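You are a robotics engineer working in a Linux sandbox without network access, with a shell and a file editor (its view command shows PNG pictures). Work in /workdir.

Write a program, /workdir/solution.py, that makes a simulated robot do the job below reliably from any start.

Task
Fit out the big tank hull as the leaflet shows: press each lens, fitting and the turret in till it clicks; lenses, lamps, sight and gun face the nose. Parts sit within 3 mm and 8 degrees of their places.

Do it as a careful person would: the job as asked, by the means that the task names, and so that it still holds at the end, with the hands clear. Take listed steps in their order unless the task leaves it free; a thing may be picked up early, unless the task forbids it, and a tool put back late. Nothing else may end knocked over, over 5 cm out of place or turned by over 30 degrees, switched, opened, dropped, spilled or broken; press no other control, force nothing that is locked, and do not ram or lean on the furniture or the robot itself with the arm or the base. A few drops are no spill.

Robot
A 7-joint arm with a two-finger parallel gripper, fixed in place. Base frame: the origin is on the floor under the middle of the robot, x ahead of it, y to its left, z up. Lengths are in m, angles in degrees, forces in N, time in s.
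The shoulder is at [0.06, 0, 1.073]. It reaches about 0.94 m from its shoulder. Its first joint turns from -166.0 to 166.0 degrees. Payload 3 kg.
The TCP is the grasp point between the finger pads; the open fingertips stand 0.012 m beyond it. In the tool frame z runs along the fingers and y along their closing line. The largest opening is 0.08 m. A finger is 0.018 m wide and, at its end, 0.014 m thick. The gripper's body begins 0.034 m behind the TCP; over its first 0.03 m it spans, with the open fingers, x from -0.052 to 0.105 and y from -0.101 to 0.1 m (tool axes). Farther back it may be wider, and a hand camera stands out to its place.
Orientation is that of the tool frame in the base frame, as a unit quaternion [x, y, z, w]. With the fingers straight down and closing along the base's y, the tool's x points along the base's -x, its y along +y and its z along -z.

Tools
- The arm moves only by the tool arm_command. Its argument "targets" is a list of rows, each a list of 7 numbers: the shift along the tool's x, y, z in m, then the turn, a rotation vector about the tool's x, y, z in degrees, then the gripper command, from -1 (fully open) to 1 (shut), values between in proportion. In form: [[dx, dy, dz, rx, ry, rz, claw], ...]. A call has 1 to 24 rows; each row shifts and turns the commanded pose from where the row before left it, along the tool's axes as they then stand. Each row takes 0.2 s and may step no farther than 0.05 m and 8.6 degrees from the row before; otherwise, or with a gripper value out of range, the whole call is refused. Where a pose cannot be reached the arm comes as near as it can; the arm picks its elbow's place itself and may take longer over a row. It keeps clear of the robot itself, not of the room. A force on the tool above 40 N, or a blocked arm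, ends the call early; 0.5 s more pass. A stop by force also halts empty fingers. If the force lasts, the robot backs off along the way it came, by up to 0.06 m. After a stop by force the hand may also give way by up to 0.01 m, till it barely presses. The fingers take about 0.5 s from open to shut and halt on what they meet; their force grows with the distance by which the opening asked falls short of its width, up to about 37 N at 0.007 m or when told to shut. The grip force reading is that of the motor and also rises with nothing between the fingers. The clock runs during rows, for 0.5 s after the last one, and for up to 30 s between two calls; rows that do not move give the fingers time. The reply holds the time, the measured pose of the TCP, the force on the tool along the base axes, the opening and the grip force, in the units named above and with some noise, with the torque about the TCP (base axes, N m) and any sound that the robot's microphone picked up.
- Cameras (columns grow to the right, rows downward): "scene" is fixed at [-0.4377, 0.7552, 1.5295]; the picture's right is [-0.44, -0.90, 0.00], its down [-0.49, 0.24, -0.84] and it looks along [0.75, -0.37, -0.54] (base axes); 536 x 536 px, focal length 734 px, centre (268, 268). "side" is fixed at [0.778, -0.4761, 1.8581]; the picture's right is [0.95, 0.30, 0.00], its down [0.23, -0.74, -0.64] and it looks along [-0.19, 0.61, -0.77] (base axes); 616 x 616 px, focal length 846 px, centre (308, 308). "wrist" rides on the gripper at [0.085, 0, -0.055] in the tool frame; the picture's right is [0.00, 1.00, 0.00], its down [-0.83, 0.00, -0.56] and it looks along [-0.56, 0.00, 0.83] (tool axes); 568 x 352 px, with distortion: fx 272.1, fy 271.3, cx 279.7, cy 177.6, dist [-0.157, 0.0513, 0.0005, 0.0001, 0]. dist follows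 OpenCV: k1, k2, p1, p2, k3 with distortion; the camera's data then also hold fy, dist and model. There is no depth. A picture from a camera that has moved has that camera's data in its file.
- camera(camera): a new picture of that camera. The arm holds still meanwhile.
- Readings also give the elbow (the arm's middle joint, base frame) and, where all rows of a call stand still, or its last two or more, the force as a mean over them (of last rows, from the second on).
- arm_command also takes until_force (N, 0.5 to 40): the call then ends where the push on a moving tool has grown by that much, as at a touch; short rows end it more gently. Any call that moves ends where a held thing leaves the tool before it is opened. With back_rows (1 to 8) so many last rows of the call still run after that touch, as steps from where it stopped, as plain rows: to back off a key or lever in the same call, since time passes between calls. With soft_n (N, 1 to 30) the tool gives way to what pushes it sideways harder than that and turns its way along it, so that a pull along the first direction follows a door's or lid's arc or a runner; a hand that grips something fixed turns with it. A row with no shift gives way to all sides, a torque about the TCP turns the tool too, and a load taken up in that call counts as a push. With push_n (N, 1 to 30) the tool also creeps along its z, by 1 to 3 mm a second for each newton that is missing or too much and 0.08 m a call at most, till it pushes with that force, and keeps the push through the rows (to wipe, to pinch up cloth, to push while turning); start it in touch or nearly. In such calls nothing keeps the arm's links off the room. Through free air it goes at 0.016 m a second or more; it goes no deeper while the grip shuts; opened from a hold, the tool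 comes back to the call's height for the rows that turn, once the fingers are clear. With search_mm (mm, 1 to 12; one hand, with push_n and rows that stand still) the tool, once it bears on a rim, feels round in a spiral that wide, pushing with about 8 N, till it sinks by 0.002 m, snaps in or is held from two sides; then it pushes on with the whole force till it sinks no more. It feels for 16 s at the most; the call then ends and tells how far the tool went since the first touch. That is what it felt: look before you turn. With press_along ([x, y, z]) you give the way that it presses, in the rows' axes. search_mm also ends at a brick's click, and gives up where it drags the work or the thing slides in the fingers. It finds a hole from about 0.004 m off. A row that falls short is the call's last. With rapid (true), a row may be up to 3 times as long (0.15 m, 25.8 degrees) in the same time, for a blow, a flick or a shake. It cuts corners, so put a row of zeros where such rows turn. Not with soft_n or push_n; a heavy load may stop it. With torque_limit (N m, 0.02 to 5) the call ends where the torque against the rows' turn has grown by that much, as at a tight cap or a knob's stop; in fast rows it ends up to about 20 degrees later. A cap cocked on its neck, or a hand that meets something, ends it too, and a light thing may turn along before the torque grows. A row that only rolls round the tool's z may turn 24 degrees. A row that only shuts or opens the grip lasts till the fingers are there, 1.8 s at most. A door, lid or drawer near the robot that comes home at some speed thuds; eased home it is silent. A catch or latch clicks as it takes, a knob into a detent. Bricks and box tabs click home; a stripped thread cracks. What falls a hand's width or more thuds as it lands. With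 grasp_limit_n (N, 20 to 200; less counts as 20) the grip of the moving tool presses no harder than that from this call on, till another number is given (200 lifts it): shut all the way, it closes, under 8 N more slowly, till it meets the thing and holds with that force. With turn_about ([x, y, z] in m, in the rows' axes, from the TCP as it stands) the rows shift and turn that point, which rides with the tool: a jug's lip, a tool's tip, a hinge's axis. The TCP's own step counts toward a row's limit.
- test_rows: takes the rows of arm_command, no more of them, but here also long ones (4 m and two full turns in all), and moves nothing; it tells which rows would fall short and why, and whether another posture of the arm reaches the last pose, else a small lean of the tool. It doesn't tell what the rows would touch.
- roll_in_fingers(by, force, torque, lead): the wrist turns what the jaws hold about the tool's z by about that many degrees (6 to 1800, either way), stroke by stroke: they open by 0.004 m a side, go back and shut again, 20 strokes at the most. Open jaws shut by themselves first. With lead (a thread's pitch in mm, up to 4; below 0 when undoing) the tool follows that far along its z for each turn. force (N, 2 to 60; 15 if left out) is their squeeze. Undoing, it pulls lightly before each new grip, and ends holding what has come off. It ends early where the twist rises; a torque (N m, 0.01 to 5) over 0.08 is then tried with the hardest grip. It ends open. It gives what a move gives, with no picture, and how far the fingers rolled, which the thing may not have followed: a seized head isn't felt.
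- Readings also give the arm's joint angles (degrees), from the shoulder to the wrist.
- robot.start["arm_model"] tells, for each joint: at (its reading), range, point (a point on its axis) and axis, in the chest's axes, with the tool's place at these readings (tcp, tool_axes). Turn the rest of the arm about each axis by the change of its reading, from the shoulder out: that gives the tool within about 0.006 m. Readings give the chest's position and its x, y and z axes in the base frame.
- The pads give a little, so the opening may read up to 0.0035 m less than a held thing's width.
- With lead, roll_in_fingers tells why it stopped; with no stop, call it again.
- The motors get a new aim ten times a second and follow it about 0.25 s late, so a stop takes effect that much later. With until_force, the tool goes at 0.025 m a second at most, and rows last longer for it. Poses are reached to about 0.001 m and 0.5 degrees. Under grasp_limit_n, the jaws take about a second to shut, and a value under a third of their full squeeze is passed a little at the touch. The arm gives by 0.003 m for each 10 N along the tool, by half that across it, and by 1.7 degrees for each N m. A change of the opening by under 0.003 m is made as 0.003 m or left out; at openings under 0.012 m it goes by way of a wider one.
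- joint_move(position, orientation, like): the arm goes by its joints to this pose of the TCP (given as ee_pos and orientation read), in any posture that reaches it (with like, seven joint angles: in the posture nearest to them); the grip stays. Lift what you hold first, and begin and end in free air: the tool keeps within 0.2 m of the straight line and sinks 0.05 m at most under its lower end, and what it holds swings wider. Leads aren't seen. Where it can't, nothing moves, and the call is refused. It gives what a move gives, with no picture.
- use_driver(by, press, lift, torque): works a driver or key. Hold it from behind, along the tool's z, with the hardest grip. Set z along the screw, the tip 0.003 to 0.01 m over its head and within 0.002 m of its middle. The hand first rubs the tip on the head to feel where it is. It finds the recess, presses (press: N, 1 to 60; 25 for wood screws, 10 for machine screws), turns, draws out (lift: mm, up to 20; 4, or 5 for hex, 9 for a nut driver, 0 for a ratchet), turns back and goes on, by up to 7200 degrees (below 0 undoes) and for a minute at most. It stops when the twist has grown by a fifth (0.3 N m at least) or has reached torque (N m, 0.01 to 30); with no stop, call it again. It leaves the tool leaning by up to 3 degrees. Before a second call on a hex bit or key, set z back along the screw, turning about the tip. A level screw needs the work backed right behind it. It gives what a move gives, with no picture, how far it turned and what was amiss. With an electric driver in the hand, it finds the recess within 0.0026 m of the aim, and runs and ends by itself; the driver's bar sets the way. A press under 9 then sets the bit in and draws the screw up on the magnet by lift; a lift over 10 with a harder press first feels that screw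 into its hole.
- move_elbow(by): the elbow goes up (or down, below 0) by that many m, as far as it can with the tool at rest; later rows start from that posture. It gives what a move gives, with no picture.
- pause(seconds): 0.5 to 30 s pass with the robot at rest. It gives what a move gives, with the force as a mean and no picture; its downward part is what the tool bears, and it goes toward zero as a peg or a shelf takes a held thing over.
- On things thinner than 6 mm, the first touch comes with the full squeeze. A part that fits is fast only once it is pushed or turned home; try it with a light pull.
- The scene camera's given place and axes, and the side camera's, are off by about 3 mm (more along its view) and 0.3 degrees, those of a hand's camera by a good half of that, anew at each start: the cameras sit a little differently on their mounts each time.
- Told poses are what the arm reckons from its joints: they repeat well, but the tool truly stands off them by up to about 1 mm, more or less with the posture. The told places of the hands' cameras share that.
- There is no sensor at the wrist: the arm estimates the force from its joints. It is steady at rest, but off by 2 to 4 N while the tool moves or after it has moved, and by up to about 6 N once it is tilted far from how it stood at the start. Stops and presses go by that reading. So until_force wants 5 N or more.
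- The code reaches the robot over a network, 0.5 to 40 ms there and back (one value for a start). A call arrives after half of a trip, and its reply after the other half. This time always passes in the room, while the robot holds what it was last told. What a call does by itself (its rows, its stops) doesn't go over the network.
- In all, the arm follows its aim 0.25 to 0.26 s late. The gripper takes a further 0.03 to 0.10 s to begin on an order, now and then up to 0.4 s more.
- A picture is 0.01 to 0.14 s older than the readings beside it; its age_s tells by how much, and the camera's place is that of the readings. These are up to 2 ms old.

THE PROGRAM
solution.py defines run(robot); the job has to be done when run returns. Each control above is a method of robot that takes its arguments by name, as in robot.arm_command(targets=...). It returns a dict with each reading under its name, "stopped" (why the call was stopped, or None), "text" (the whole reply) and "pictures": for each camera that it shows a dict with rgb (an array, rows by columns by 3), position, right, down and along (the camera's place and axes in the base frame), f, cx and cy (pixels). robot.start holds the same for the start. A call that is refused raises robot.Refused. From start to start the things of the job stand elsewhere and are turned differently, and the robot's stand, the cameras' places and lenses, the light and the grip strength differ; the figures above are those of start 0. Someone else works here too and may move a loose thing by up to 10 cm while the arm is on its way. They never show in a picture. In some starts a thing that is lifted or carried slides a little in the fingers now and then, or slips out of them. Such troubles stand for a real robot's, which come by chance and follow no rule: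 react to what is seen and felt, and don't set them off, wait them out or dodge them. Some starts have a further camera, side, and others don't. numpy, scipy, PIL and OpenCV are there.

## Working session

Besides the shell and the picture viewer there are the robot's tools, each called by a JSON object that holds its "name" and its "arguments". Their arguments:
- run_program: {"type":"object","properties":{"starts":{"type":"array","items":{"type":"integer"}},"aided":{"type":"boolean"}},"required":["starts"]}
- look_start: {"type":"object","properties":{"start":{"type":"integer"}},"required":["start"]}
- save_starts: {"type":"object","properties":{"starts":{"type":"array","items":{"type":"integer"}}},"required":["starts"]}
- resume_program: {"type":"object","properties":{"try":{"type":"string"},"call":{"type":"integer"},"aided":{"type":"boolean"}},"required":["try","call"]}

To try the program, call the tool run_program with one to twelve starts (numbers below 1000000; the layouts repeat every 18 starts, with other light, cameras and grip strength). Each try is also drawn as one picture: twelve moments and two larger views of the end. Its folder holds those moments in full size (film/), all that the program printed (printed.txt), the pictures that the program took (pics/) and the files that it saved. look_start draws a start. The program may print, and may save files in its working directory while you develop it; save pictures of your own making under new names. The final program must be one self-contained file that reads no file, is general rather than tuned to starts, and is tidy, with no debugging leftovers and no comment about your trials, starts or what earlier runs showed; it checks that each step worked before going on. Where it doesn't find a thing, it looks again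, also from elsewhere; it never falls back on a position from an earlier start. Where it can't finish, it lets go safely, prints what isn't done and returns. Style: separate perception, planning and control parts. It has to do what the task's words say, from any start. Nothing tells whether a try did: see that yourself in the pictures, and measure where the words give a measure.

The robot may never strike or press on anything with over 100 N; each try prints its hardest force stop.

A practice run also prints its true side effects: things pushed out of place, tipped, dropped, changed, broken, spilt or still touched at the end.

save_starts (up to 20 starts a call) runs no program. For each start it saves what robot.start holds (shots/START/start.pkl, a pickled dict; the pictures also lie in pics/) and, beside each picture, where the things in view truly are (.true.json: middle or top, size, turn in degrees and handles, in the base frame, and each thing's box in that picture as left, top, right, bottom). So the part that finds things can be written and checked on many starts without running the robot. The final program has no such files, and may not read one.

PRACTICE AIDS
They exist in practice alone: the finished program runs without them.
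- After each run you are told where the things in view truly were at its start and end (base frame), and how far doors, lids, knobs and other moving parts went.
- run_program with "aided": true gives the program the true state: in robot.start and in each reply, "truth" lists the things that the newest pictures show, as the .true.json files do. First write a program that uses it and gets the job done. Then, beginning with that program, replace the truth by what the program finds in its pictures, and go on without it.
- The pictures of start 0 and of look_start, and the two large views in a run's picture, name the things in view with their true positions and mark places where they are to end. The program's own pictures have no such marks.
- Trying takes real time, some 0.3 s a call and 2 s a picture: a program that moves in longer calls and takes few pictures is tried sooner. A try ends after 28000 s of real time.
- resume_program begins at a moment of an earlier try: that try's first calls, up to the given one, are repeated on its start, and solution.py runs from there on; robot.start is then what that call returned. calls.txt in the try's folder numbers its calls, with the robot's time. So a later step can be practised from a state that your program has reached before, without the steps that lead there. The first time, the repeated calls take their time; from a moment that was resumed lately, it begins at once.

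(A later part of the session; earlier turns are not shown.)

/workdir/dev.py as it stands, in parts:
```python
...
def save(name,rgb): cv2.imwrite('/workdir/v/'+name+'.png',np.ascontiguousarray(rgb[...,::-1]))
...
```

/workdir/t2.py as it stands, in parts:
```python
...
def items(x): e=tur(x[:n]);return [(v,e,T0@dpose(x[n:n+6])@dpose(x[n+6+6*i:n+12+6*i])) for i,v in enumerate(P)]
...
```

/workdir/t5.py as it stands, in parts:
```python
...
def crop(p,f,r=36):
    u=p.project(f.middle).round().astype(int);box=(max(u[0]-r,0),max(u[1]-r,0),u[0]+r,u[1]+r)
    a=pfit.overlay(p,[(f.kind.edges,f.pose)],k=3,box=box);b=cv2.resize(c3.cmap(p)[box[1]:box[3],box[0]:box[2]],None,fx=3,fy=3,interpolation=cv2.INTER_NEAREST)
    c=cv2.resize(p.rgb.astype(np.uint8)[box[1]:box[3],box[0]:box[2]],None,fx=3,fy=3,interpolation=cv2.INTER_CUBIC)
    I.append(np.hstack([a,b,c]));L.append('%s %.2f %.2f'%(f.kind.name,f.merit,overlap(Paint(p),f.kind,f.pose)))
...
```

{"name": "run_program", "arguments": {"starts": [152,153,154,155,156,157,158,159,160,161,162,163]}}

```text
start 152: the program ran to its end; ended at 339 s after 332 calls; force stops 0; side effects: none; picture: runs/035_start152/film.png
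truly, at the start (base frame, m): big tank hull middle [0.505, 0.32, 0.769], turned -50.0 degrees; foil lens block middle [0.275, 0.4, 0.752], turned -56.0 degrees; foil lens block middle [0.567, 0.146, 0.752], turned -61.0 degrees; model headlamp middle [0.238, 0.465, 0.753], turned -68.0 degrees; model headlamp middle [0.601, 0.097, 0.753], turned -45.0 degrees; big stowage locker middle [0.345, 0.441, 0.752], turned -57.0 degrees; big stowage locker middle [0.622, 0.19, 0.752], turned -59.0 degrees; engine grille middle [0.302, 0.514, 0.752], turned -65.0 degrees; engine grille middle [0.688, 0.226, 0.752], turned -51.0 degrees; model fuel drum middle [0.416, 0.488, 0.756], turned -54.0 degrees; model fuel drum middle [0.744, 0.264, 0.756], turned -60.0 degrees; big gun turret middle [0.741, 0.127, 0.767], turned -55.0 degrees; foil gun sight middle [0.636, 0.042, 0.753], turned -60.0 degrees; round cupola middle [0.375, 0.557, 0.751], turned -60.0 degrees; blue kitting tray middle [0.69, 0.153, 0.747], turned -55.0 degrees
truly, at the end (base frame, m): big tank hull middle [0.505, 0.32, 0.769], turned -50.0 degrees; foil lens block middle [0.444, 0.303, 0.8], turned -50.0 degrees; foil lens block middle [0.478, 0.263, 0.8], turned -49.0 degrees; model headlamp middle [0.41, 0.3, 0.8], turned -49.0 degrees; model headlamp middle [0.47, 0.23, 0.8], turned -50.0 degrees; big stowage locker middle [0.471, 0.358, 0.801], turned -49.0 degrees; big stowage locker middle [0.536, 0.281, 0.801], turned -50.0 degrees; engine grille middle [0.535, 0.375, 0.8], turned -50.0 degrees; engine grille middle [0.564, 0.341, 0.8], turned -50.0 degrees; model fuel drum middle [0.57, 0.403, 0.797], turned -50.0 degrees; model fuel drum middle [0.597, 0.371, 0.797], turned -49.0 degrees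; big gun turret middle [0.461, 0.283, 0.804], turned -50.0 degrees; foil gun sight middle [0.483, 0.316, 0.827], turned -49.0 degrees; round cupola middle [0.516, 0.315, 0.825], turned -50.0 degrees; blue kitting tray middle [0.326, 0.482, 0.747], turned -60.0 degrees; leaflet middle [0.719, 0.5, 0.883], turned -42.0 degrees
All parts have clicked home.

start 153: the program ran to its end; ended at 362 s after 360 calls; force stops 0; side effects: none; picture: runs/035_start153/film.png
truly, at the start (base frame, m): big tank hull middle [0.288, 0.658, 0.769], turned 11.0 degrees; foil lens block middle [0.096, 0.577, 0.752], turned 5.0 degrees; foil lens block middle [0.439, 0.545, 0.752], turned -12.0 degrees; model headlamp middle [0.021, 0.576, 0.753], turned -7.0 degrees; model headlamp middle [0.499, 0.539, 0.753], turned 4.0 degrees; big stowage locker middle [0.094, 0.657, 0.752], turned 4.0 degrees; big stowage locker middle [0.441, 0.615, 0.752], turned -10.0 degrees; engine grille middle [0.009, 0.656, 0.752], turned -4.0 degrees; engine grille middle [0.457, 0.689, 0.752], turned -2.0 degrees; model fuel drum middle [0.087, 0.742, 0.756], turned 7.0 degrees; model fuel drum middle [0.466, 0.757, 0.756], turned -11.0 degrees; big gun turret middle [0.567, 0.665, 0.767], turned -6.0 degrees; foil gun sight middle [0.564, 0.53, 0.753], turned -11.0 degrees; round cupola middle [0.007, 0.741, 0.751], turned 1.0 degrees
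truly, at the end (base frame, m): big tank hull middle [0.288, 0.656, 0.769], turned 11.0 degrees; foil lens block middle [0.274, 0.594, 0.8], turned 11.0 degrees; foil lens block middle [0.325, 0.604, 0.8], turned 12.0 degrees; model headlamp middle [0.26, 0.563, 0.8], turned 12.0 degrees; model headlamp middle [0.35, 0.581, 0.8], turned 11.0 degrees; big stowage locker middle [0.239, 0.645, 0.801], turned 11.0 degrees; big stowage locker middle [0.338, 0.664, 0.801], turned 11.0 degrees; engine grille middle [0.256, 0.709, 0.8], turned 11.0 degrees; engine grille middle [0.299, 0.717, 0.8], turned 11.0 degrees; model fuel drum middle [0.248, 0.753, 0.797], turned 11.0 degrees; model fuel drum middle [0.289, 0.761, 0.797], turned 11.0 degrees; big gun turret middle [0.3, 0.6, 0.804], turned 11.0 degrees; foil gun sight middle [0.281, 0.635, 0.827], turned 11.0 degrees; round cupola middle [0.298, 0.663, 0.825], turned -37.0 degrees; leaflet middle [0.293, 0.904, 0.883], turned 0.0 degrees; blue kitting tray middle [0.515, 0.643, 0.747], turned -6.0 degrees
All parts have clicked home.

start 154: the program ran to its end; ended at 473 s after 401 calls; force stops 0; side effects: none; picture: runs/035_start154/film.png
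truly, at the start (base frame, m): big tank hull middle [0.669, 0.305, 0.769], turned 149.0 degrees; foil lens block middle [0.463, 0.387, 0.752], turned -35.0 degrees; foil lens block middle [0.7, 0.066, 0.752], turned -51.0 degrees; model headlamp middle [0.405, 0.434, 0.753], turned -47.0 degrees; model headlamp middle [0.742, 0.023, 0.753], turned -35.0 degrees; big stowage locker middle [0.513, 0.449, 0.752], turned -36.0 degrees; big stowage locker middle [0.746, 0.119, 0.752], turned -49.0 degrees; engine grille middle [0.447, 0.503, 0.752], turned -44.0 degrees; engine grille middle [0.804, 0.166, 0.752], turned -41.0 degrees; model fuel drum middle [0.563, 0.519, 0.756], turned -33.0 degrees; model fuel drum middle [0.854, 0.213, 0.756], turned -50.0 degrees; big gun turret middle [0.874, 0.078, 0.767], turned -45.0 degrees; foil gun sight middle [0.786, -0.025, 0.753], turned -50.0 degrees; round cupola middle [0.501, 0.569, 0.751], turned -39.0 degrees
truly, at the end (base frame, m): big tank hull middle [0.669, 0.305, 0.769], turned 149.0 degrees; foil lens block middle [0.677, 0.368, 0.8], turned 149.0 degrees; foil lens block middle [0.721, 0.341, 0.8], turned 149.0 degrees; model headlamp middle [0.675, 0.403, 0.8], turned 149.0 degrees; model headlamp middle [0.753, 0.355, 0.8], turned 149.0 degrees; big stowage locker middle [0.627, 0.333, 0.801], turned -31.0 degrees; big stowage locker middle [0.713, 0.281, 0.801], turned -31.0 degrees; engine grille middle [0.62, 0.267, 0.8], turned -31.0 degrees; engine grille middle [0.658, 0.244, 0.8], turned -32.0 degrees; model fuel drum middle [0.597, 0.228, 0.797], turned -31.0 degrees; model fuel drum middle [0.633, 0.207, 0.797], turned -32.0 degrees; big gun turret middle [0.699, 0.355, 0.804], turned 148.0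 degrees; foil gun sight middle [0.689, 0.316, 0.827], turned 148.0 degrees; round cupola middle [0.657, 0.307, 0.825], turned -77.0 degrees; leaflet middle [0.826, 0.472, 0.883], turned -45.0 degrees; blue kitting tray middle [0.82, 0.094, 0.747], turned -45.0 degrees
All parts have clicked home.

start 155: the program ran to its end; ended at 378 s after 360 calls; force stops 0; side effects: none; picture: runs/035_start155/film.png
truly, at the start (base frame, m): big tank hull middle [0.674, 0.337, 0.769], turned -44.0 degrees; foil lens block middle [0.491, 0.422, 0.752], turned -45.0 degrees; foil lens block middle [0.723, 0.161, 0.752], turned -45.0 degrees; model headlamp middle [0.441, 0.478, 0.753], turned -57.0 degrees; model headlamp middle [0.77, 0.123, 0.753], turned -29.0 degrees; big stowage locker middle [0.551, 0.475, 0.752], turned -46.0 degrees; big stowage locker middle [0.763, 0.219, 0.752], turned -43.0 degrees; engine grille middle [0.494, 0.538, 0.752], turned -54.0 degrees; engine grille middle [0.816, 0.272, 0.752], turned -35.0 degrees; model fuel drum middle [0.611, 0.535, 0.756], turned -43.0 degrees; model fuel drum middle [0.86, 0.324, 0.756], turned -44.0 degrees; big gun turret middle [0.895, 0.192, 0.767], turned -39.0 degrees; foil gun sight middle [0.819, 0.08, 0.753], turned -44.0 degrees; round cupola middle [0.558, 0.595, 0.751], turned -49.0 degrees; blue kitting tray middle [0.525, 0.512, 0.747], turned -49.0 degrees
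truly, at the end (base frame, m): big tank hull middle [0.672, 0.336, 0.769], turned -44.0 degrees; foil lens block middle [0.613, 0.312, 0.8], turned -44.0 degrees; foil lens block middle [0.651, 0.276, 0.8], turned -44.0 degrees; model headlamp middle [0.579, 0.306, 0.8], turned -44.0 degrees; model headlamp middle [0.646, 0.242, 0.8], turned -44.0 degrees; big stowage locker middle [0.635, 0.369, 0.801], turned -44.0 degrees; big stowage locker middle [0.707, 0.299, 0.801], turned -44.0 degrees; engine grille middle [0.696, 0.393, 0.8], turned -44.0 degrees; engine grille middle [0.728, 0.362, 0.8], turned -44.0 degrees; model fuel drum middle [0.728, 0.425, 0.797], turned -44.0 degrees; model fuel drum middle [0.759, 0.395, 0.797], turned -44.0 degrees; big gun turret middle [0.632, 0.294, 0.804], turned -44.0 degrees; foil gun sight middle [0.651, 0.329, 0.827], turned -44.0 degrees; round cupola middle [0.683, 0.331, 0.825], turned -59.0 degrees; blue kitting tray middle [0.525, 0.512, 0.747], turned -49.0 degrees; blue kitting tray middle [0.839, 0.202, 0.747], turned -39.0 degrees
All parts have clicked home.

start 156: the program ran to its end; ended at 352 s after 349 calls; force stops 0; side effects: none; picture: runs/035_start156/film.png
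truly, at the start (base frame, m): big tank hull middle [0.612, 0.403, 0.769], turned -61.0 degrees; foil lens block middle [0.399, 0.435, 0.752], turned -33.0 degrees; foil lens block middle [0.65, 0.179, 0.752], turned -53.0 degrees; model headlamp middle [0.339, 0.48, 0.753], turned -45.0 degrees; model headlamp middle [0.691, 0.135, 0.753], turned -37.0 degrees; big stowage locker middle [0.447, 0.499, 0.752], turned -34.0 degrees; big stowage locker middle [0.697, 0.231, 0.752], turned -51.0 degrees; engine grille middle [0.379, 0.55, 0.752], turned -42.0 degrees; engine grille middle [0.757, 0.277, 0.752], turned -43.0 degrees; model fuel drum middle [0.494, 0.57, 0.756], turned -31.0 degrees; model fuel drum middle [0.808, 0.322, 0.756], turned -52.0 degrees; big gun turret middle [0.825, 0.186, 0.767], turned -47.0 degrees; foil gun sight middle [0.734, 0.086, 0.753], turned -52.0 degrees; round cupola middle [0.43, 0.618, 0.751], turned -37.0 degrees; blue kitting tray middle [0.414, 0.53, 0.747], turned -37.0 degrees
truly, at the end (base frame, m): big tank hull middle [0.61, 0.402, 0.769], turned -61.0 degrees; foil lens block middle [0.547, 0.397, 0.8], turned -60.0 degrees; foil lens block middle [0.572, 0.351, 0.8], turned -60.0 degrees; model headlamp middle [0.513, 0.4, 0.8], turned -61.0 degrees; model headlamp middle [0.558, 0.32, 0.8], turned -60.0 degrees; big stowage locker middle [0.584, 0.445, 0.801], turned -61.0 degrees; big stowage locker middle [0.633, 0.358, 0.801], turned -60.0 degrees; engine grille middle [0.65, 0.45, 0.8], turned -61.0 degrees; engine grille middle [0.671, 0.412, 0.8], turned -60.0 degrees; model fuel drum middle [0.689, 0.471, 0.797], turned 120.0 degrees; model fuel drum middle [0.71, 0.435, 0.797], turned -61.0 degrees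; big gun turret middle [0.56, 0.374, 0.804], turned -61.0 degrees; foil gun sight middle [0.588, 0.402, 0.827], turned -60.0 degrees; round cupola middle [0.619, 0.395, 0.825], turned -46.0 degrees; leaflet middle [0.796, 0.554, 0.883], turned -45.0 degrees; blue kitting tray middle [0.414, 0.53, 0.747], turned -37.0 degrees
All parts have clicked home.

start 157: the program ran to its end; ended at 404 s after 369 calls; force stops 0; side effects: none; picture: runs/035_start157/film.png
truly, at the start (base frame, m): big tank hull middle [0.636, 0.348, 0.769], turned 124.0 degrees; foil lens block middle [0.406, 0.448, 0.752], turned -57.0 degrees; foil lens block middle [0.698, 0.172, 0.752], turned -66.0 degrees; model headlamp middle [0.37, 0.513, 0.753], turned -69.0 degrees; model headlamp middle [0.728, 0.12, 0.753], turned -50.0 degrees; big stowage locker middle [0.476, 0.487, 0.752], turned -58.0 degrees; big stowage locker middle [0.756, 0.211, 0.752], turned -64.0 degrees; engine grille middle [0.435, 0.561, 0.752], turned -66.0 degrees; engine grille middle [0.825, 0.242, 0.752], turned -56.0 degrees; model fuel drum middle [0.548, 0.533, 0.756], turned -55.0 degrees; model fuel drum middle [0.884, 0.275, 0.756], turned -65.0 degrees; big gun turret middle [0.87, 0.139, 0.767], turned -60.0 degrees; foil gun sight middle [0.758, 0.062, 0.753], turned -65.0 degrees; round cupola middle [0.509, 0.603, 0.751], turned -61.0 degrees
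truly, at the end (base frame, m): big tank hull middle [0.635, 0.348, 0.769], turned 124.0 degrees; foil lens block middle [0.669, 0.402, 0.8], turned 124.0 degrees; foil lens block middle [0.698, 0.36, 0.8], turned 125.0 degrees; model headlamp middle [0.68, 0.435, 0.8], turned 125.0 degrees; model headlamp middle [0.732, 0.359, 0.8], turned 125.0 degrees; big stowage locker middle [0.609, 0.391, 0.801], turned -56.0 degrees; big stowage locker middle [0.666, 0.308, 0.801], turned -55.0 degrees; engine grille middle [0.575, 0.334, 0.8], turned -55.0 degrees; engine grille middle [0.6, 0.297, 0.8], turned -56.0 degrees; model fuel drum middle [0.539, 0.307, 0.797], turned -55.0 degrees; model fuel drum middle [0.562, 0.273, 0.797], turned 124.0 degrees; big gun turret middle [0.683, 0.381, 0.804], turned 125.0 degrees; foil gun sight middle [0.658, 0.35, 0.827], turned 124.0 degrees; round cupola middle [0.626, 0.355, 0.825], turned -87.0 degrees; leaflet middle [0.826, 0.543, 0.883], turned -45.0 degrees; blue kitting tray middle [0.821, 0.168, 0.747], turned -60.0 degrees
All parts have clicked home.

start 158: the program ran to its end; ended at 338 s after 345 calls; force stops 0; side effects: none; picture: runs/035_start158/film.png
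truly, at the start (base frame, m): big tank hull middle [0.633, 0.341, 0.769], turned -44.0 degrees; foil lens block middle [0.486, 0.441, 0.752], turned -26.0 degrees; foil lens block middle [0.675, 0.126, 0.752], turned -52.0 degrees; model headlamp middle [0.421, 0.478, 0.753], turned -38.0 degrees; model headlamp middle [0.717, 0.083, 0.753], turned -36.0 degrees; big stowage locker middle [0.526, 0.51, 0.752], turned -27.0 degrees; big stowage locker middle [0.722, 0.178, 0.752], turned -50.0 degrees; engine grille middle [0.452, 0.552, 0.752], turned -35.0 degrees; engine grille middle [0.782, 0.224, 0.752], turned -42.0 degrees; model fuel drum middle [0.564, 0.587, 0.756], turned -24.0 degrees; model fuel drum middle [0.832, 0.27, 0.756], turned -51.0 degrees; big gun turret middle [0.85, 0.135, 0.767], turned -46.0 degrees; foil gun sight middle [0.759, 0.034, 0.753], turned -51.0 degrees; round cupola middle [0.494, 0.626, 0.751], turned -30.0 degrees; blue kitting tray middle [0.489, 0.537, 0.747], turned -30.0 degrees
truly, at the end (base frame, m): big tank hull middle [0.632, 0.34, 0.769], turned -44.0 degrees; foil lens block middle [0.573, 0.317, 0.8], turned -44.0 degrees; foil lens block middle [0.61, 0.28, 0.8], turned -44.0 degrees; model headlamp middle [0.539, 0.311, 0.8], turned -44.0 degrees; model headlamp middle [0.605, 0.246, 0.8], turned -44.0 degrees; big stowage locker middle [0.594, 0.374, 0.801], turned -44.0 degrees; big stowage locker middle [0.666, 0.304, 0.801], turned -44.0 degrees; engine grille middle [0.656, 0.397, 0.8], turned -44.0 degrees; engine grille middle [0.688, 0.366, 0.8], turned -45.0 degrees; model fuel drum middle [0.689, 0.428, 0.797], turned -44.0 degrees; model fuel drum middle [0.719, 0.399, 0.797], turned -44.0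 degrees; big gun turret middle [0.591, 0.299, 0.804], turned -45.0 degrees; foil gun sight middle [0.61, 0.334, 0.827], turned -44.0 degrees; round cupola middle [0.643, 0.335, 0.825], turned -44.0 degrees; blue kitting tray middle [0.489, 0.537, 0.747], turned -30.0 degrees; leaflet middle [0.776, 0.599, 0.883], turned -44.0 degrees
All parts have clicked home.

start 159: the program ran to its end; ended at 392 s after 346 calls; force stops 0; side effects: none; picture: runs/035_start159/film.png
truly, at the start (base frame, m): big tank hull middle [0.616, 0.327, 0.769], turned 136.0 degrees; foil lens block middle [0.457, 0.421, 0.752], turned -20.0 degrees; foil lens block middle [0.665, 0.169, 0.752], turned -47.0 degrees; model headlamp middle [0.388, 0.451, 0.753], turned -32.0 degrees; model headlamp middle [0.711, 0.13, 0.753], turned -31.0 degrees; big stowage locker middle [0.489, 0.494, 0.752], turned -21.0 degrees; big stowage locker middle [0.707, 0.226, 0.752], turned -45.0 degrees; engine grille middle [0.412, 0.528, 0.752], turned -29.0 degrees; engine grille middle [0.762, 0.277, 0.752], turned -37.0 degrees; model fuel drum middle [0.519, 0.574, 0.756], turned -18.0 degrees; model fuel drum middle [0.808, 0.328, 0.756], turned -46.0 degrees; big gun turret middle [0.838, 0.195, 0.767], turned -41.0 degrees; foil gun sight middle [0.758, 0.086, 0.753], turned -46.0 degrees; round cupola middle [0.446, 0.606, 0.751], turned -24.0 degrees; blue kitting tray middle [0.45, 0.517, 0.747], turned -24.0 degrees
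truly, at the end (base frame, m): big tank hull middle [0.616, 0.327, 0.769], turned 135.0 degrees; foil lens block middle [0.638, 0.386, 0.8], turned 136.0 degrees; foil lens block middle [0.675, 0.35, 0.8], turned 136.0 degrees; model headlamp middle [0.644, 0.42, 0.8], turned 136.0 degrees; model headlamp middle [0.709, 0.356, 0.8], turned 135.0 degrees; big stowage locker middle [0.582, 0.363, 0.801], turned -45.0 degrees; big stowage locker middle [0.653, 0.293, 0.801], turned -45.0 degrees; engine grille middle [0.56, 0.301, 0.8], turned -45.0 degrees; engine grille middle [0.591, 0.27, 0.8], turned -45.0 degrees; model fuel drum middle [0.529, 0.268, 0.797], turned -44.0 degrees; model fuel drum middle [0.559, 0.238, 0.797], turned -44.0 degrees; big gun turret middle [0.657, 0.367, 0.804], turned 135.0 degrees; foil gun sight middle [0.638, 0.333, 0.827], turned 135.0 degrees; round cupola middle [0.605, 0.331, 0.825], turned -33.0 degrees; blue kitting tray middle [0.783, 0.207, 0.747], turned -41.0 degrees; leaflet middle [0.809, 0.57, 0.883], turned -45.0 degrees
All parts have clicked home.

start 160: the program ran to its end; ended at 343 s after 339 calls; force stops 0; side effects: none; picture: runs/035_start160/film.png
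truly, at the start (base frame, m): big tank hull middle [0.612, 0.26, 0.769], turned -46.0 degrees; foil lens block middle [0.455, 0.37, 0.752], turned -34.0 degrees; foil lens block middle [0.658, 0.0, 0.752], turned -47.0 degrees; model headlamp middle [0.396, 0.417, 0.753], turned -46.0 degrees; model headlamp middle [0.704, -0.039, 0.753], turned -31.0 degrees; big stowage locker middle [0.505, 0.433, 0.752], turned -35.0 degrees; big stowage locker middle [0.7, 0.056, 0.752], turned -45.0 degrees; engine grille middle [0.438, 0.486, 0.752], turned -43.0 degrees; engine grille middle [0.755, 0.108, 0.752], turned -37.0 degrees; model fuel drum middle [0.554, 0.503, 0.756], turned -32.0 degrees; model fuel drum middle [0.801, 0.158, 0.756], turned -46.0 degrees; big gun turret middle [0.831, 0.025, 0.767], turned -41.0 degrees; foil gun sight middle [0.751, -0.084, 0.753], turned -46.0 degrees; round cupola middle [0.491, 0.552, 0.751], turned -38.0 degrees; blue kitting tray middle [0.473, 0.465, 0.747], turned -38.0 degrees
truly, at the end (base frame, m): big tank hull middle [0.611, 0.258, 0.769], turned -46.0 degrees; foil lens block middle [0.551, 0.237, 0.8], turned -46.0 degrees; foil lens block middle [0.586, 0.199, 0.8], turned -46.0 degrees; model headlamp middle [0.517, 0.232, 0.8], turned -47.0 degrees; model headlamp middle [0.58, 0.165, 0.8], turned -46.0 degrees; big stowage locker middle [0.574, 0.293, 0.801], turned -46.0 degrees; big stowage locker middle [0.644, 0.22, 0.801], turned -46.0 degrees; engine grille middle [0.637, 0.314, 0.8], turned -46.0 degrees; engine grille middle [0.668, 0.282, 0.8], turned -46.0 degrees; model fuel drum middle [0.671, 0.344, 0.797], turned -46.0 degrees; model fuel drum middle [0.7, 0.314, 0.797], turned -46.0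 degrees; big gun turret middle [0.569, 0.218, 0.804], turned -46.0 degrees; foil gun sight middle [0.589, 0.252, 0.827], turned -47.0 degrees; round cupola middle [0.621, 0.253, 0.825], turned -50.0 degrees; blue kitting tray middle [0.473, 0.465, 0.747], turned -38.0 degrees; leaflet middle [0.902, 0.291, 0.883], turned -46.0 degrees
All parts have clicked home.

start 161: the program ran to its end; ended at 360 s after 351 calls; force stops 0; side effects: none; picture: runs/035_start161/film.png
truly, at the start (base frame, m): big tank hull middle [0.623, 0.342, 0.769], turned -41.0 degrees; foil lens block middle [0.444, 0.389, 0.752], turned -45.0 degrees; foil lens block middle [0.68, 0.156, 0.752], turned -45.0 degrees; model headlamp middle [0.395, 0.446, 0.753], turned -57.0 degrees; model headlamp middle [0.726, 0.118, 0.753], turned -29.0 degrees; big stowage locker middle [0.504, 0.441, 0.752], turned -46.0 degrees; big stowage locker middle [0.72, 0.214, 0.752], turned -43.0 degrees; engine grille middle [0.449, 0.505, 0.752], turned -54.0 degrees; engine grille middle [0.774, 0.267, 0.752], turned -35.0 degrees; model fuel drum middle [0.565, 0.5, 0.756], turned -43.0 degrees; model fuel drum middle [0.818, 0.318, 0.756], turned -44.0 degrees; big gun turret middle [0.852, 0.186, 0.767], turned -39.0 degrees; foil gun sight middle [0.775, 0.075, 0.753], turned -44.0 degrees; round cupola middle [0.513, 0.561, 0.751], turned -49.0 degrees; blue kitting tray middle [0.479, 0.478, 0.747], turned -49.0 degrees; blue kitting tray middle [0.797, 0.197, 0.747], turned -39.0 degrees
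truly, at the end (base frame, m): big tank hull middle [0.623, 0.342, 0.769], turned -41.0 degrees; foil lens block middle [0.565, 0.315, 0.8], turned -41.0 degrees; foil lens block middle [0.604, 0.281, 0.8], turned -41.0 degrees; model headlamp middle [0.532, 0.307, 0.8], turned -41.0 degrees; model headlamp middle [0.601, 0.247, 0.8], turned -41.0 degrees; big stowage locker middle [0.584, 0.373, 0.801], turned 139.0 degrees; big stowage locker middle [0.66, 0.307, 0.801], turned -41.0 degrees; engine grille middle [0.644, 0.4, 0.8], turned -41.0 degrees; engine grille middle [0.678, 0.371, 0.8], turned -42.0 degrees; model fuel drum middle [0.675, 0.433, 0.797], turned 139.0 degrees; model fuel drum middle [0.706, 0.406, 0.797], turned -42.0 degrees; big gun turret middle [0.585, 0.298, 0.804], turned -41.0 degrees; foil gun sight middle [0.602, 0.334, 0.827], turned -41.0 degrees; round cupola middle [0.634, 0.338, 0.825], turned -45.0 degrees; blue kitting tray middle [0.479, 0.478, 0.747], turned -49.0 degrees; blue kitting tray middle [0.797, 0.197, 0.747], turned -39.0 degrees
All parts have clicked home.

start 162: the program ran to its end; ended at 353 s after 346 calls; force stops 0; side effects: none; picture: runs/035_start162/film.png
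truly, at the start (base frame, m): big tank hull middle [0.57, 0.363, 0.769], turned -37.0 degrees; foil lens block middle [0.358, 0.473, 0.752], turned -61.0 degrees; foil lens block middle [0.647, 0.147, 0.752], turned -51.0 degrees; model headlamp middle [0.326, 0.541, 0.753], turned -73.0 degrees; model headlamp middle [0.69, 0.105, 0.753], turned -35.0 degrees; big stowage locker middle [0.43, 0.507, 0.752], turned -62.0 degrees; big stowage locker middle [0.693, 0.2, 0.752], turned -49.0 degrees; engine grille middle [0.394, 0.584, 0.752], turned -70.0 degrees; engine grille middle [0.751, 0.248, 0.752], turned -41.0 degrees; model fuel drum middle [0.505, 0.548, 0.756], turned -59.0 degrees; model fuel drum middle [0.8, 0.295, 0.756], turned -50.0 degrees; big gun turret middle [0.822, 0.16, 0.767], turned -45.0 degrees; foil gun sight middle [0.734, 0.057, 0.753], turned -50.0 degrees; round cupola middle [0.471, 0.621, 0.751], turned -65.0 degrees; blue kitting tray middle [0.415, 0.55, 0.747], turned -65.0 degrees
truly, at the end (base frame, m): big tank hull middle [0.569, 0.363, 0.769], turned -38.0 degrees; foil lens block middle [0.513, 0.333, 0.8], turned -38.0 degrees; foil lens block middle [0.554, 0.301, 0.8], turned -38.0 degrees; model headlamp middle [0.48, 0.323, 0.8], turned -38.0 degrees; model headlamp middle [0.553, 0.267, 0.8], turned -38.0 degrees; big stowage locker middle [0.528, 0.392, 0.801], turned -38.0 degrees; big stowage locker middle [0.608, 0.331, 0.801], turned -38.0 degrees; engine grille middle [0.587, 0.422, 0.8], turned -38.0 degrees; engine grille middle [0.622, 0.395, 0.8], turned -38.0 degrees; model fuel drum middle [0.616, 0.457, 0.797], turned 142.0 degrees; model fuel drum middle [0.649, 0.432, 0.797], turned -38.0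 degrees; big gun turret middle [0.534, 0.317, 0.804], turned -38.0 degrees; foil gun sight middle [0.548, 0.354, 0.827], turned -38.0 degrees; round cupola middle [0.581, 0.36, 0.825], turned -70.0 degrees; blue kitting tray middle [0.415, 0.55, 0.747], turned -65.0 degrees; leaflet middle [0.794, 0.554, 0.883], turned -46.0 degrees
Setback: the drum was not where it had been
All parts have clicked home.

start 163: the program ran to its end; ended at 385 s after 353 calls; force stops 0; side effects: none; picture: runs/035_start163/film.png
truly, at the start (base frame, m): big tank hull middle [0.606, 0.281, 0.769], turned 131.0 degrees; foil lens block middle [0.457, 0.378, 0.752], turned -45.0 degrees; foil lens block middle [0.647, 0.105, 0.752], turned -48.0 degrees; model headlamp middle [0.408, 0.434, 0.753], turned -57.0 degrees; model headlamp middle [0.691, 0.065, 0.753], turned -32.0 degrees; big stowage locker middle [0.517, 0.431, 0.752], turned -46.0 degrees; big stowage locker middle [0.69, 0.161, 0.752], turned -46.0 degrees; engine grille middle [0.461, 0.495, 0.752], turned -54.0 degrees; engine grille middle [0.746, 0.211, 0.752], turned -38.0 degrees; model fuel drum middle [0.578, 0.491, 0.756], turned -43.0 degrees; model fuel drum middle [0.792, 0.26, 0.756], turned -47.0 degrees; big gun turret middle [0.82, 0.127, 0.767], turned -42.0 degrees; foil gun sight middle [0.738, 0.02, 0.753], turned -47.0 degrees; round cupola middle [0.525, 0.551, 0.751], turned -49.0 degrees
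truly, at the end (base frame, m): big tank hull middle [0.605, 0.28, 0.769], turned 131.0 degrees; foil lens block middle [0.632, 0.338, 0.8], turned 131.0 degrees; foil lens block middle [0.666, 0.298, 0.8], turned 132.0 degrees; model headlamp middle [0.64, 0.371, 0.8], turned 132.0 degrees; model headlamp middle [0.7, 0.302, 0.8], turned 131.0 degrees; big stowage locker middle [0.574, 0.319, 0.801], turned -48.0 degrees; big stowage locker middle [0.64, 0.243, 0.801], turned -49.0 degrees; engine grille middle [0.547, 0.259, 0.8], turned -49.0 degrees; engine grille middle [0.576, 0.225, 0.8], turned -49.0 degrees; model fuel drum middle [0.514, 0.228, 0.797], turned 131.0 degrees; model fuel drum middle [0.541, 0.197, 0.797], turned -49.0 degrees; big gun turret middle [0.649, 0.317, 0.804], turned 130.0 degrees; foil gun sight middle [0.627, 0.284, 0.827], turned 131.0 degrees; round cupola middle [0.595, 0.286, 0.825], turned -57.0 degrees; blue kitting tray middle [0.765, 0.14, 0.747], turned -42.0 degrees; leaflet middle [0.871, 0.426, 0.883], turned -43.0 degrees
All parts have clicked home.
```

```bash
cd /workdir && cat > chk.py <<'E'
import numpy as np
# hull | lens x2 | lamp x2 | locker x2 | grille x2 | drum x2 | turret | sight | cupola  (x y z yaw; mm, deg)
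D={152:"505 320 769 -50|444 303 800 -50|478 263 800 -49|410 300 800 -49|470 230 800 -50|471 358 801 -49|536 281 801 -50|535 375 800 -50|564 341 800 -50|570 403 797 -50|597 371 797 -49|461 283 804 -50|483 316 827 -49|516 315 825 -50",
153:"288 656 769 11|274 594 800 11|325 604 800 12|260 563 800 12|350 581 800 11|239 645 801 11|338 664 801 11|256 709 800 11|299 717 800 11|248 753 797 11|289 761 797 11|300 600 804 11|281 635 827 11|298 663 825 -37",
154:"669 305 769 149|677 368 800 149|721 341 800 149|675 403 800 149|753 355 800 149|627 333 801 -31|713 281 801 -31|620 267 800 -31|658 244 800 -32|597 228 797 -31|633 207 797 -32|699 355 804 148|689 316 827 148|657 307 825 -77",
155:"672 336 769 -44|613 312 800 -44|651 276 800 -44|579 306 800 -44|646 242 800 -44|635 369 801 -44|707 299 801 -44|696 393 800 -44|728 362 800 -44|728 425 797 -44|759 395 797 -44|632 294 804 -44|651 329 827 -44|683 331 825 -59",
156:"610 402 769 -61|547 397 800 -60|572 351 800 -60|513 400 800 -61|558 320 800 -60|584 445 801 -61|633 358 801 -60|650 450 800 -61|671 412 800 -60|689 471 797 120|710 435 797 -61|560 374 804 -61|588 402 827 -60|619 395 825 -46",
157:"635 348 769 124|669 402 800 124|698 360 800 125|680 435 800 125|732 359 800 125|609 391 801 -56|666 308 801 -55|575 334 800 -55|600 297 800 -56|539 307 797 -55|562 273 797 124|683 381 804 125|658 350 827 124|626 355 825 -87",
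158:"632 340 769 -44|573 317 800 -44|610 280 800 -44|539 311 800 -44|605 246 800 -44|594 374 801 -44|666 304 801 -44|656 397 800 -44|688 366 800 -45|689 428 797 -44|719 399 797 -44|591 299 804 -45|610 334 827 -44|643 335 825 -44",
159:"616 327 769 135|638 386 800 136|675 350 800 136|644 420 800 136|709 356 800 135|582 363 801 -45|653 293 801 -45|560 301 800 -45|591 270 800 -45|529 268 797 -44|559 238 797 -44|657 367 804 135|638 333 827 135|605 331 825 -33",
160:"611 258 769 -46|551 237 800 -46|586 199 800 -46|517 232 800 -47|580 165 800 -46|574 293 801 -46|644 220 801 -46|637 314 800 -46|668 282 800 -46|671 344 797 -46|700 314 797 -46|569 218 804 -46|589 252 827 -47|621 253 825 -50",
161:"623 342 769 -41|565 315 800 -41|604 281 800 -41|532 307 800 -41|601 247 800 -41|584 373 801 139|660 307 801 -41|644 400 800 -41|678 371 800 -42|675 433 797 139|706 406 797 -42|585 298 804 -41|602 334 827 -41|634 338 825 -45",
162:"569 363 769 -38|513 333 800 -38|554 301 800 -38|480 323 800 -38|553 267 800 -38|528 392 801 -38|608 331 801 -38|587 422 800 -38|622 395 800 -38|616 457 797 142|649 432 797 -38|534 317 804 -38|548 354 827 -38|581 360 825 -70",
163:"605 280 769 131|632 338 800 131|666 298 800 132|640 371 800 132|700 302 800 131|574 319 801 -48|640 243 801 -49|547 259 800 -49|576 225 800 -49|514 228 797 131|541 197 797 -49|649 317 804 130|627 284 827 131|595 286 825 -57"}
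# sockets in the hull's frame (|x|, y, z of the seated part's middle, symmetry)
S=[(26,-57,800,360)]*2+[(46,-85,800,360)]*2+[(50.4,-1,801,180)]*2+[(22,59,800,180)]*2+[(21,104,797,180)]*2+[(0,-58,804,360),(11,-18.2,827,360),(11,6,825,0)]
for s,t in D.items():
    R=np.array([r.split() for r in t.split('|')],float);h=R[0];a=np.radians(h[3]);c,n=np.cos(a),np.sin(a)
    e=[];g=[]
    for p,(x,y,z,sym) in zip(R[1:],S):
        d=p[:2]-h[:2];l=(c*d[0]+n*d[1],-n*d[0]+c*d[1])
        e.append(np.linalg.norm([abs(l[0])-x,l[1]-y,p[2]-z]));g.append(abs((p[3]-h[3]+sym/2)%sym-sym/2) if sym else 0)
    print(s,'worst %.1f mm, %.0f deg'%(max(e),max(g)))
E
python chk.py; cat runs/035_start162/printed.txt; md5sum solution.py runs/035_start162/solution.py
python - <<'E'
from PIL import Image
ims=[Image.open('/workdir/runs/035_start%d/film.png'%s).crop((640,600,1280,1000)).resize((480,300)) for s in range(152,164)]
o=Image.new('RGB',(1440,1200))
for i,m in enumerate(ims): o.paste(m,(i%3*480,i//3*300))
o.save('/workdir/v/ends035.png')
E
```

```text
152 worst 1.2 mm, 1 deg
153 worst 1.3 mm, 1 deg
154 worst 2.2 mm, 1 deg
155 worst 2.0 mm, 0 deg
156 worst 1.8 mm, 1 deg
157 worst 2.5 mm, 1 deg
158 worst 2.0 mm, 1 deg
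159 worst 1.8 mm, 1 deg
160 worst 2.3 mm, 1 deg
161 worst 1.8 mm, 1 deg
162 worst 1.8 mm, 0 deg
163 worst 2.4 mm, 1 deg
Setback: the drum was not where it had been
All parts have clicked home.
f5cecb324c0d6e90e55cbe900887df23  solution.py
f5cecb324c0d6e90e55cbe900887df23  runs/035_start162/solution.py
```

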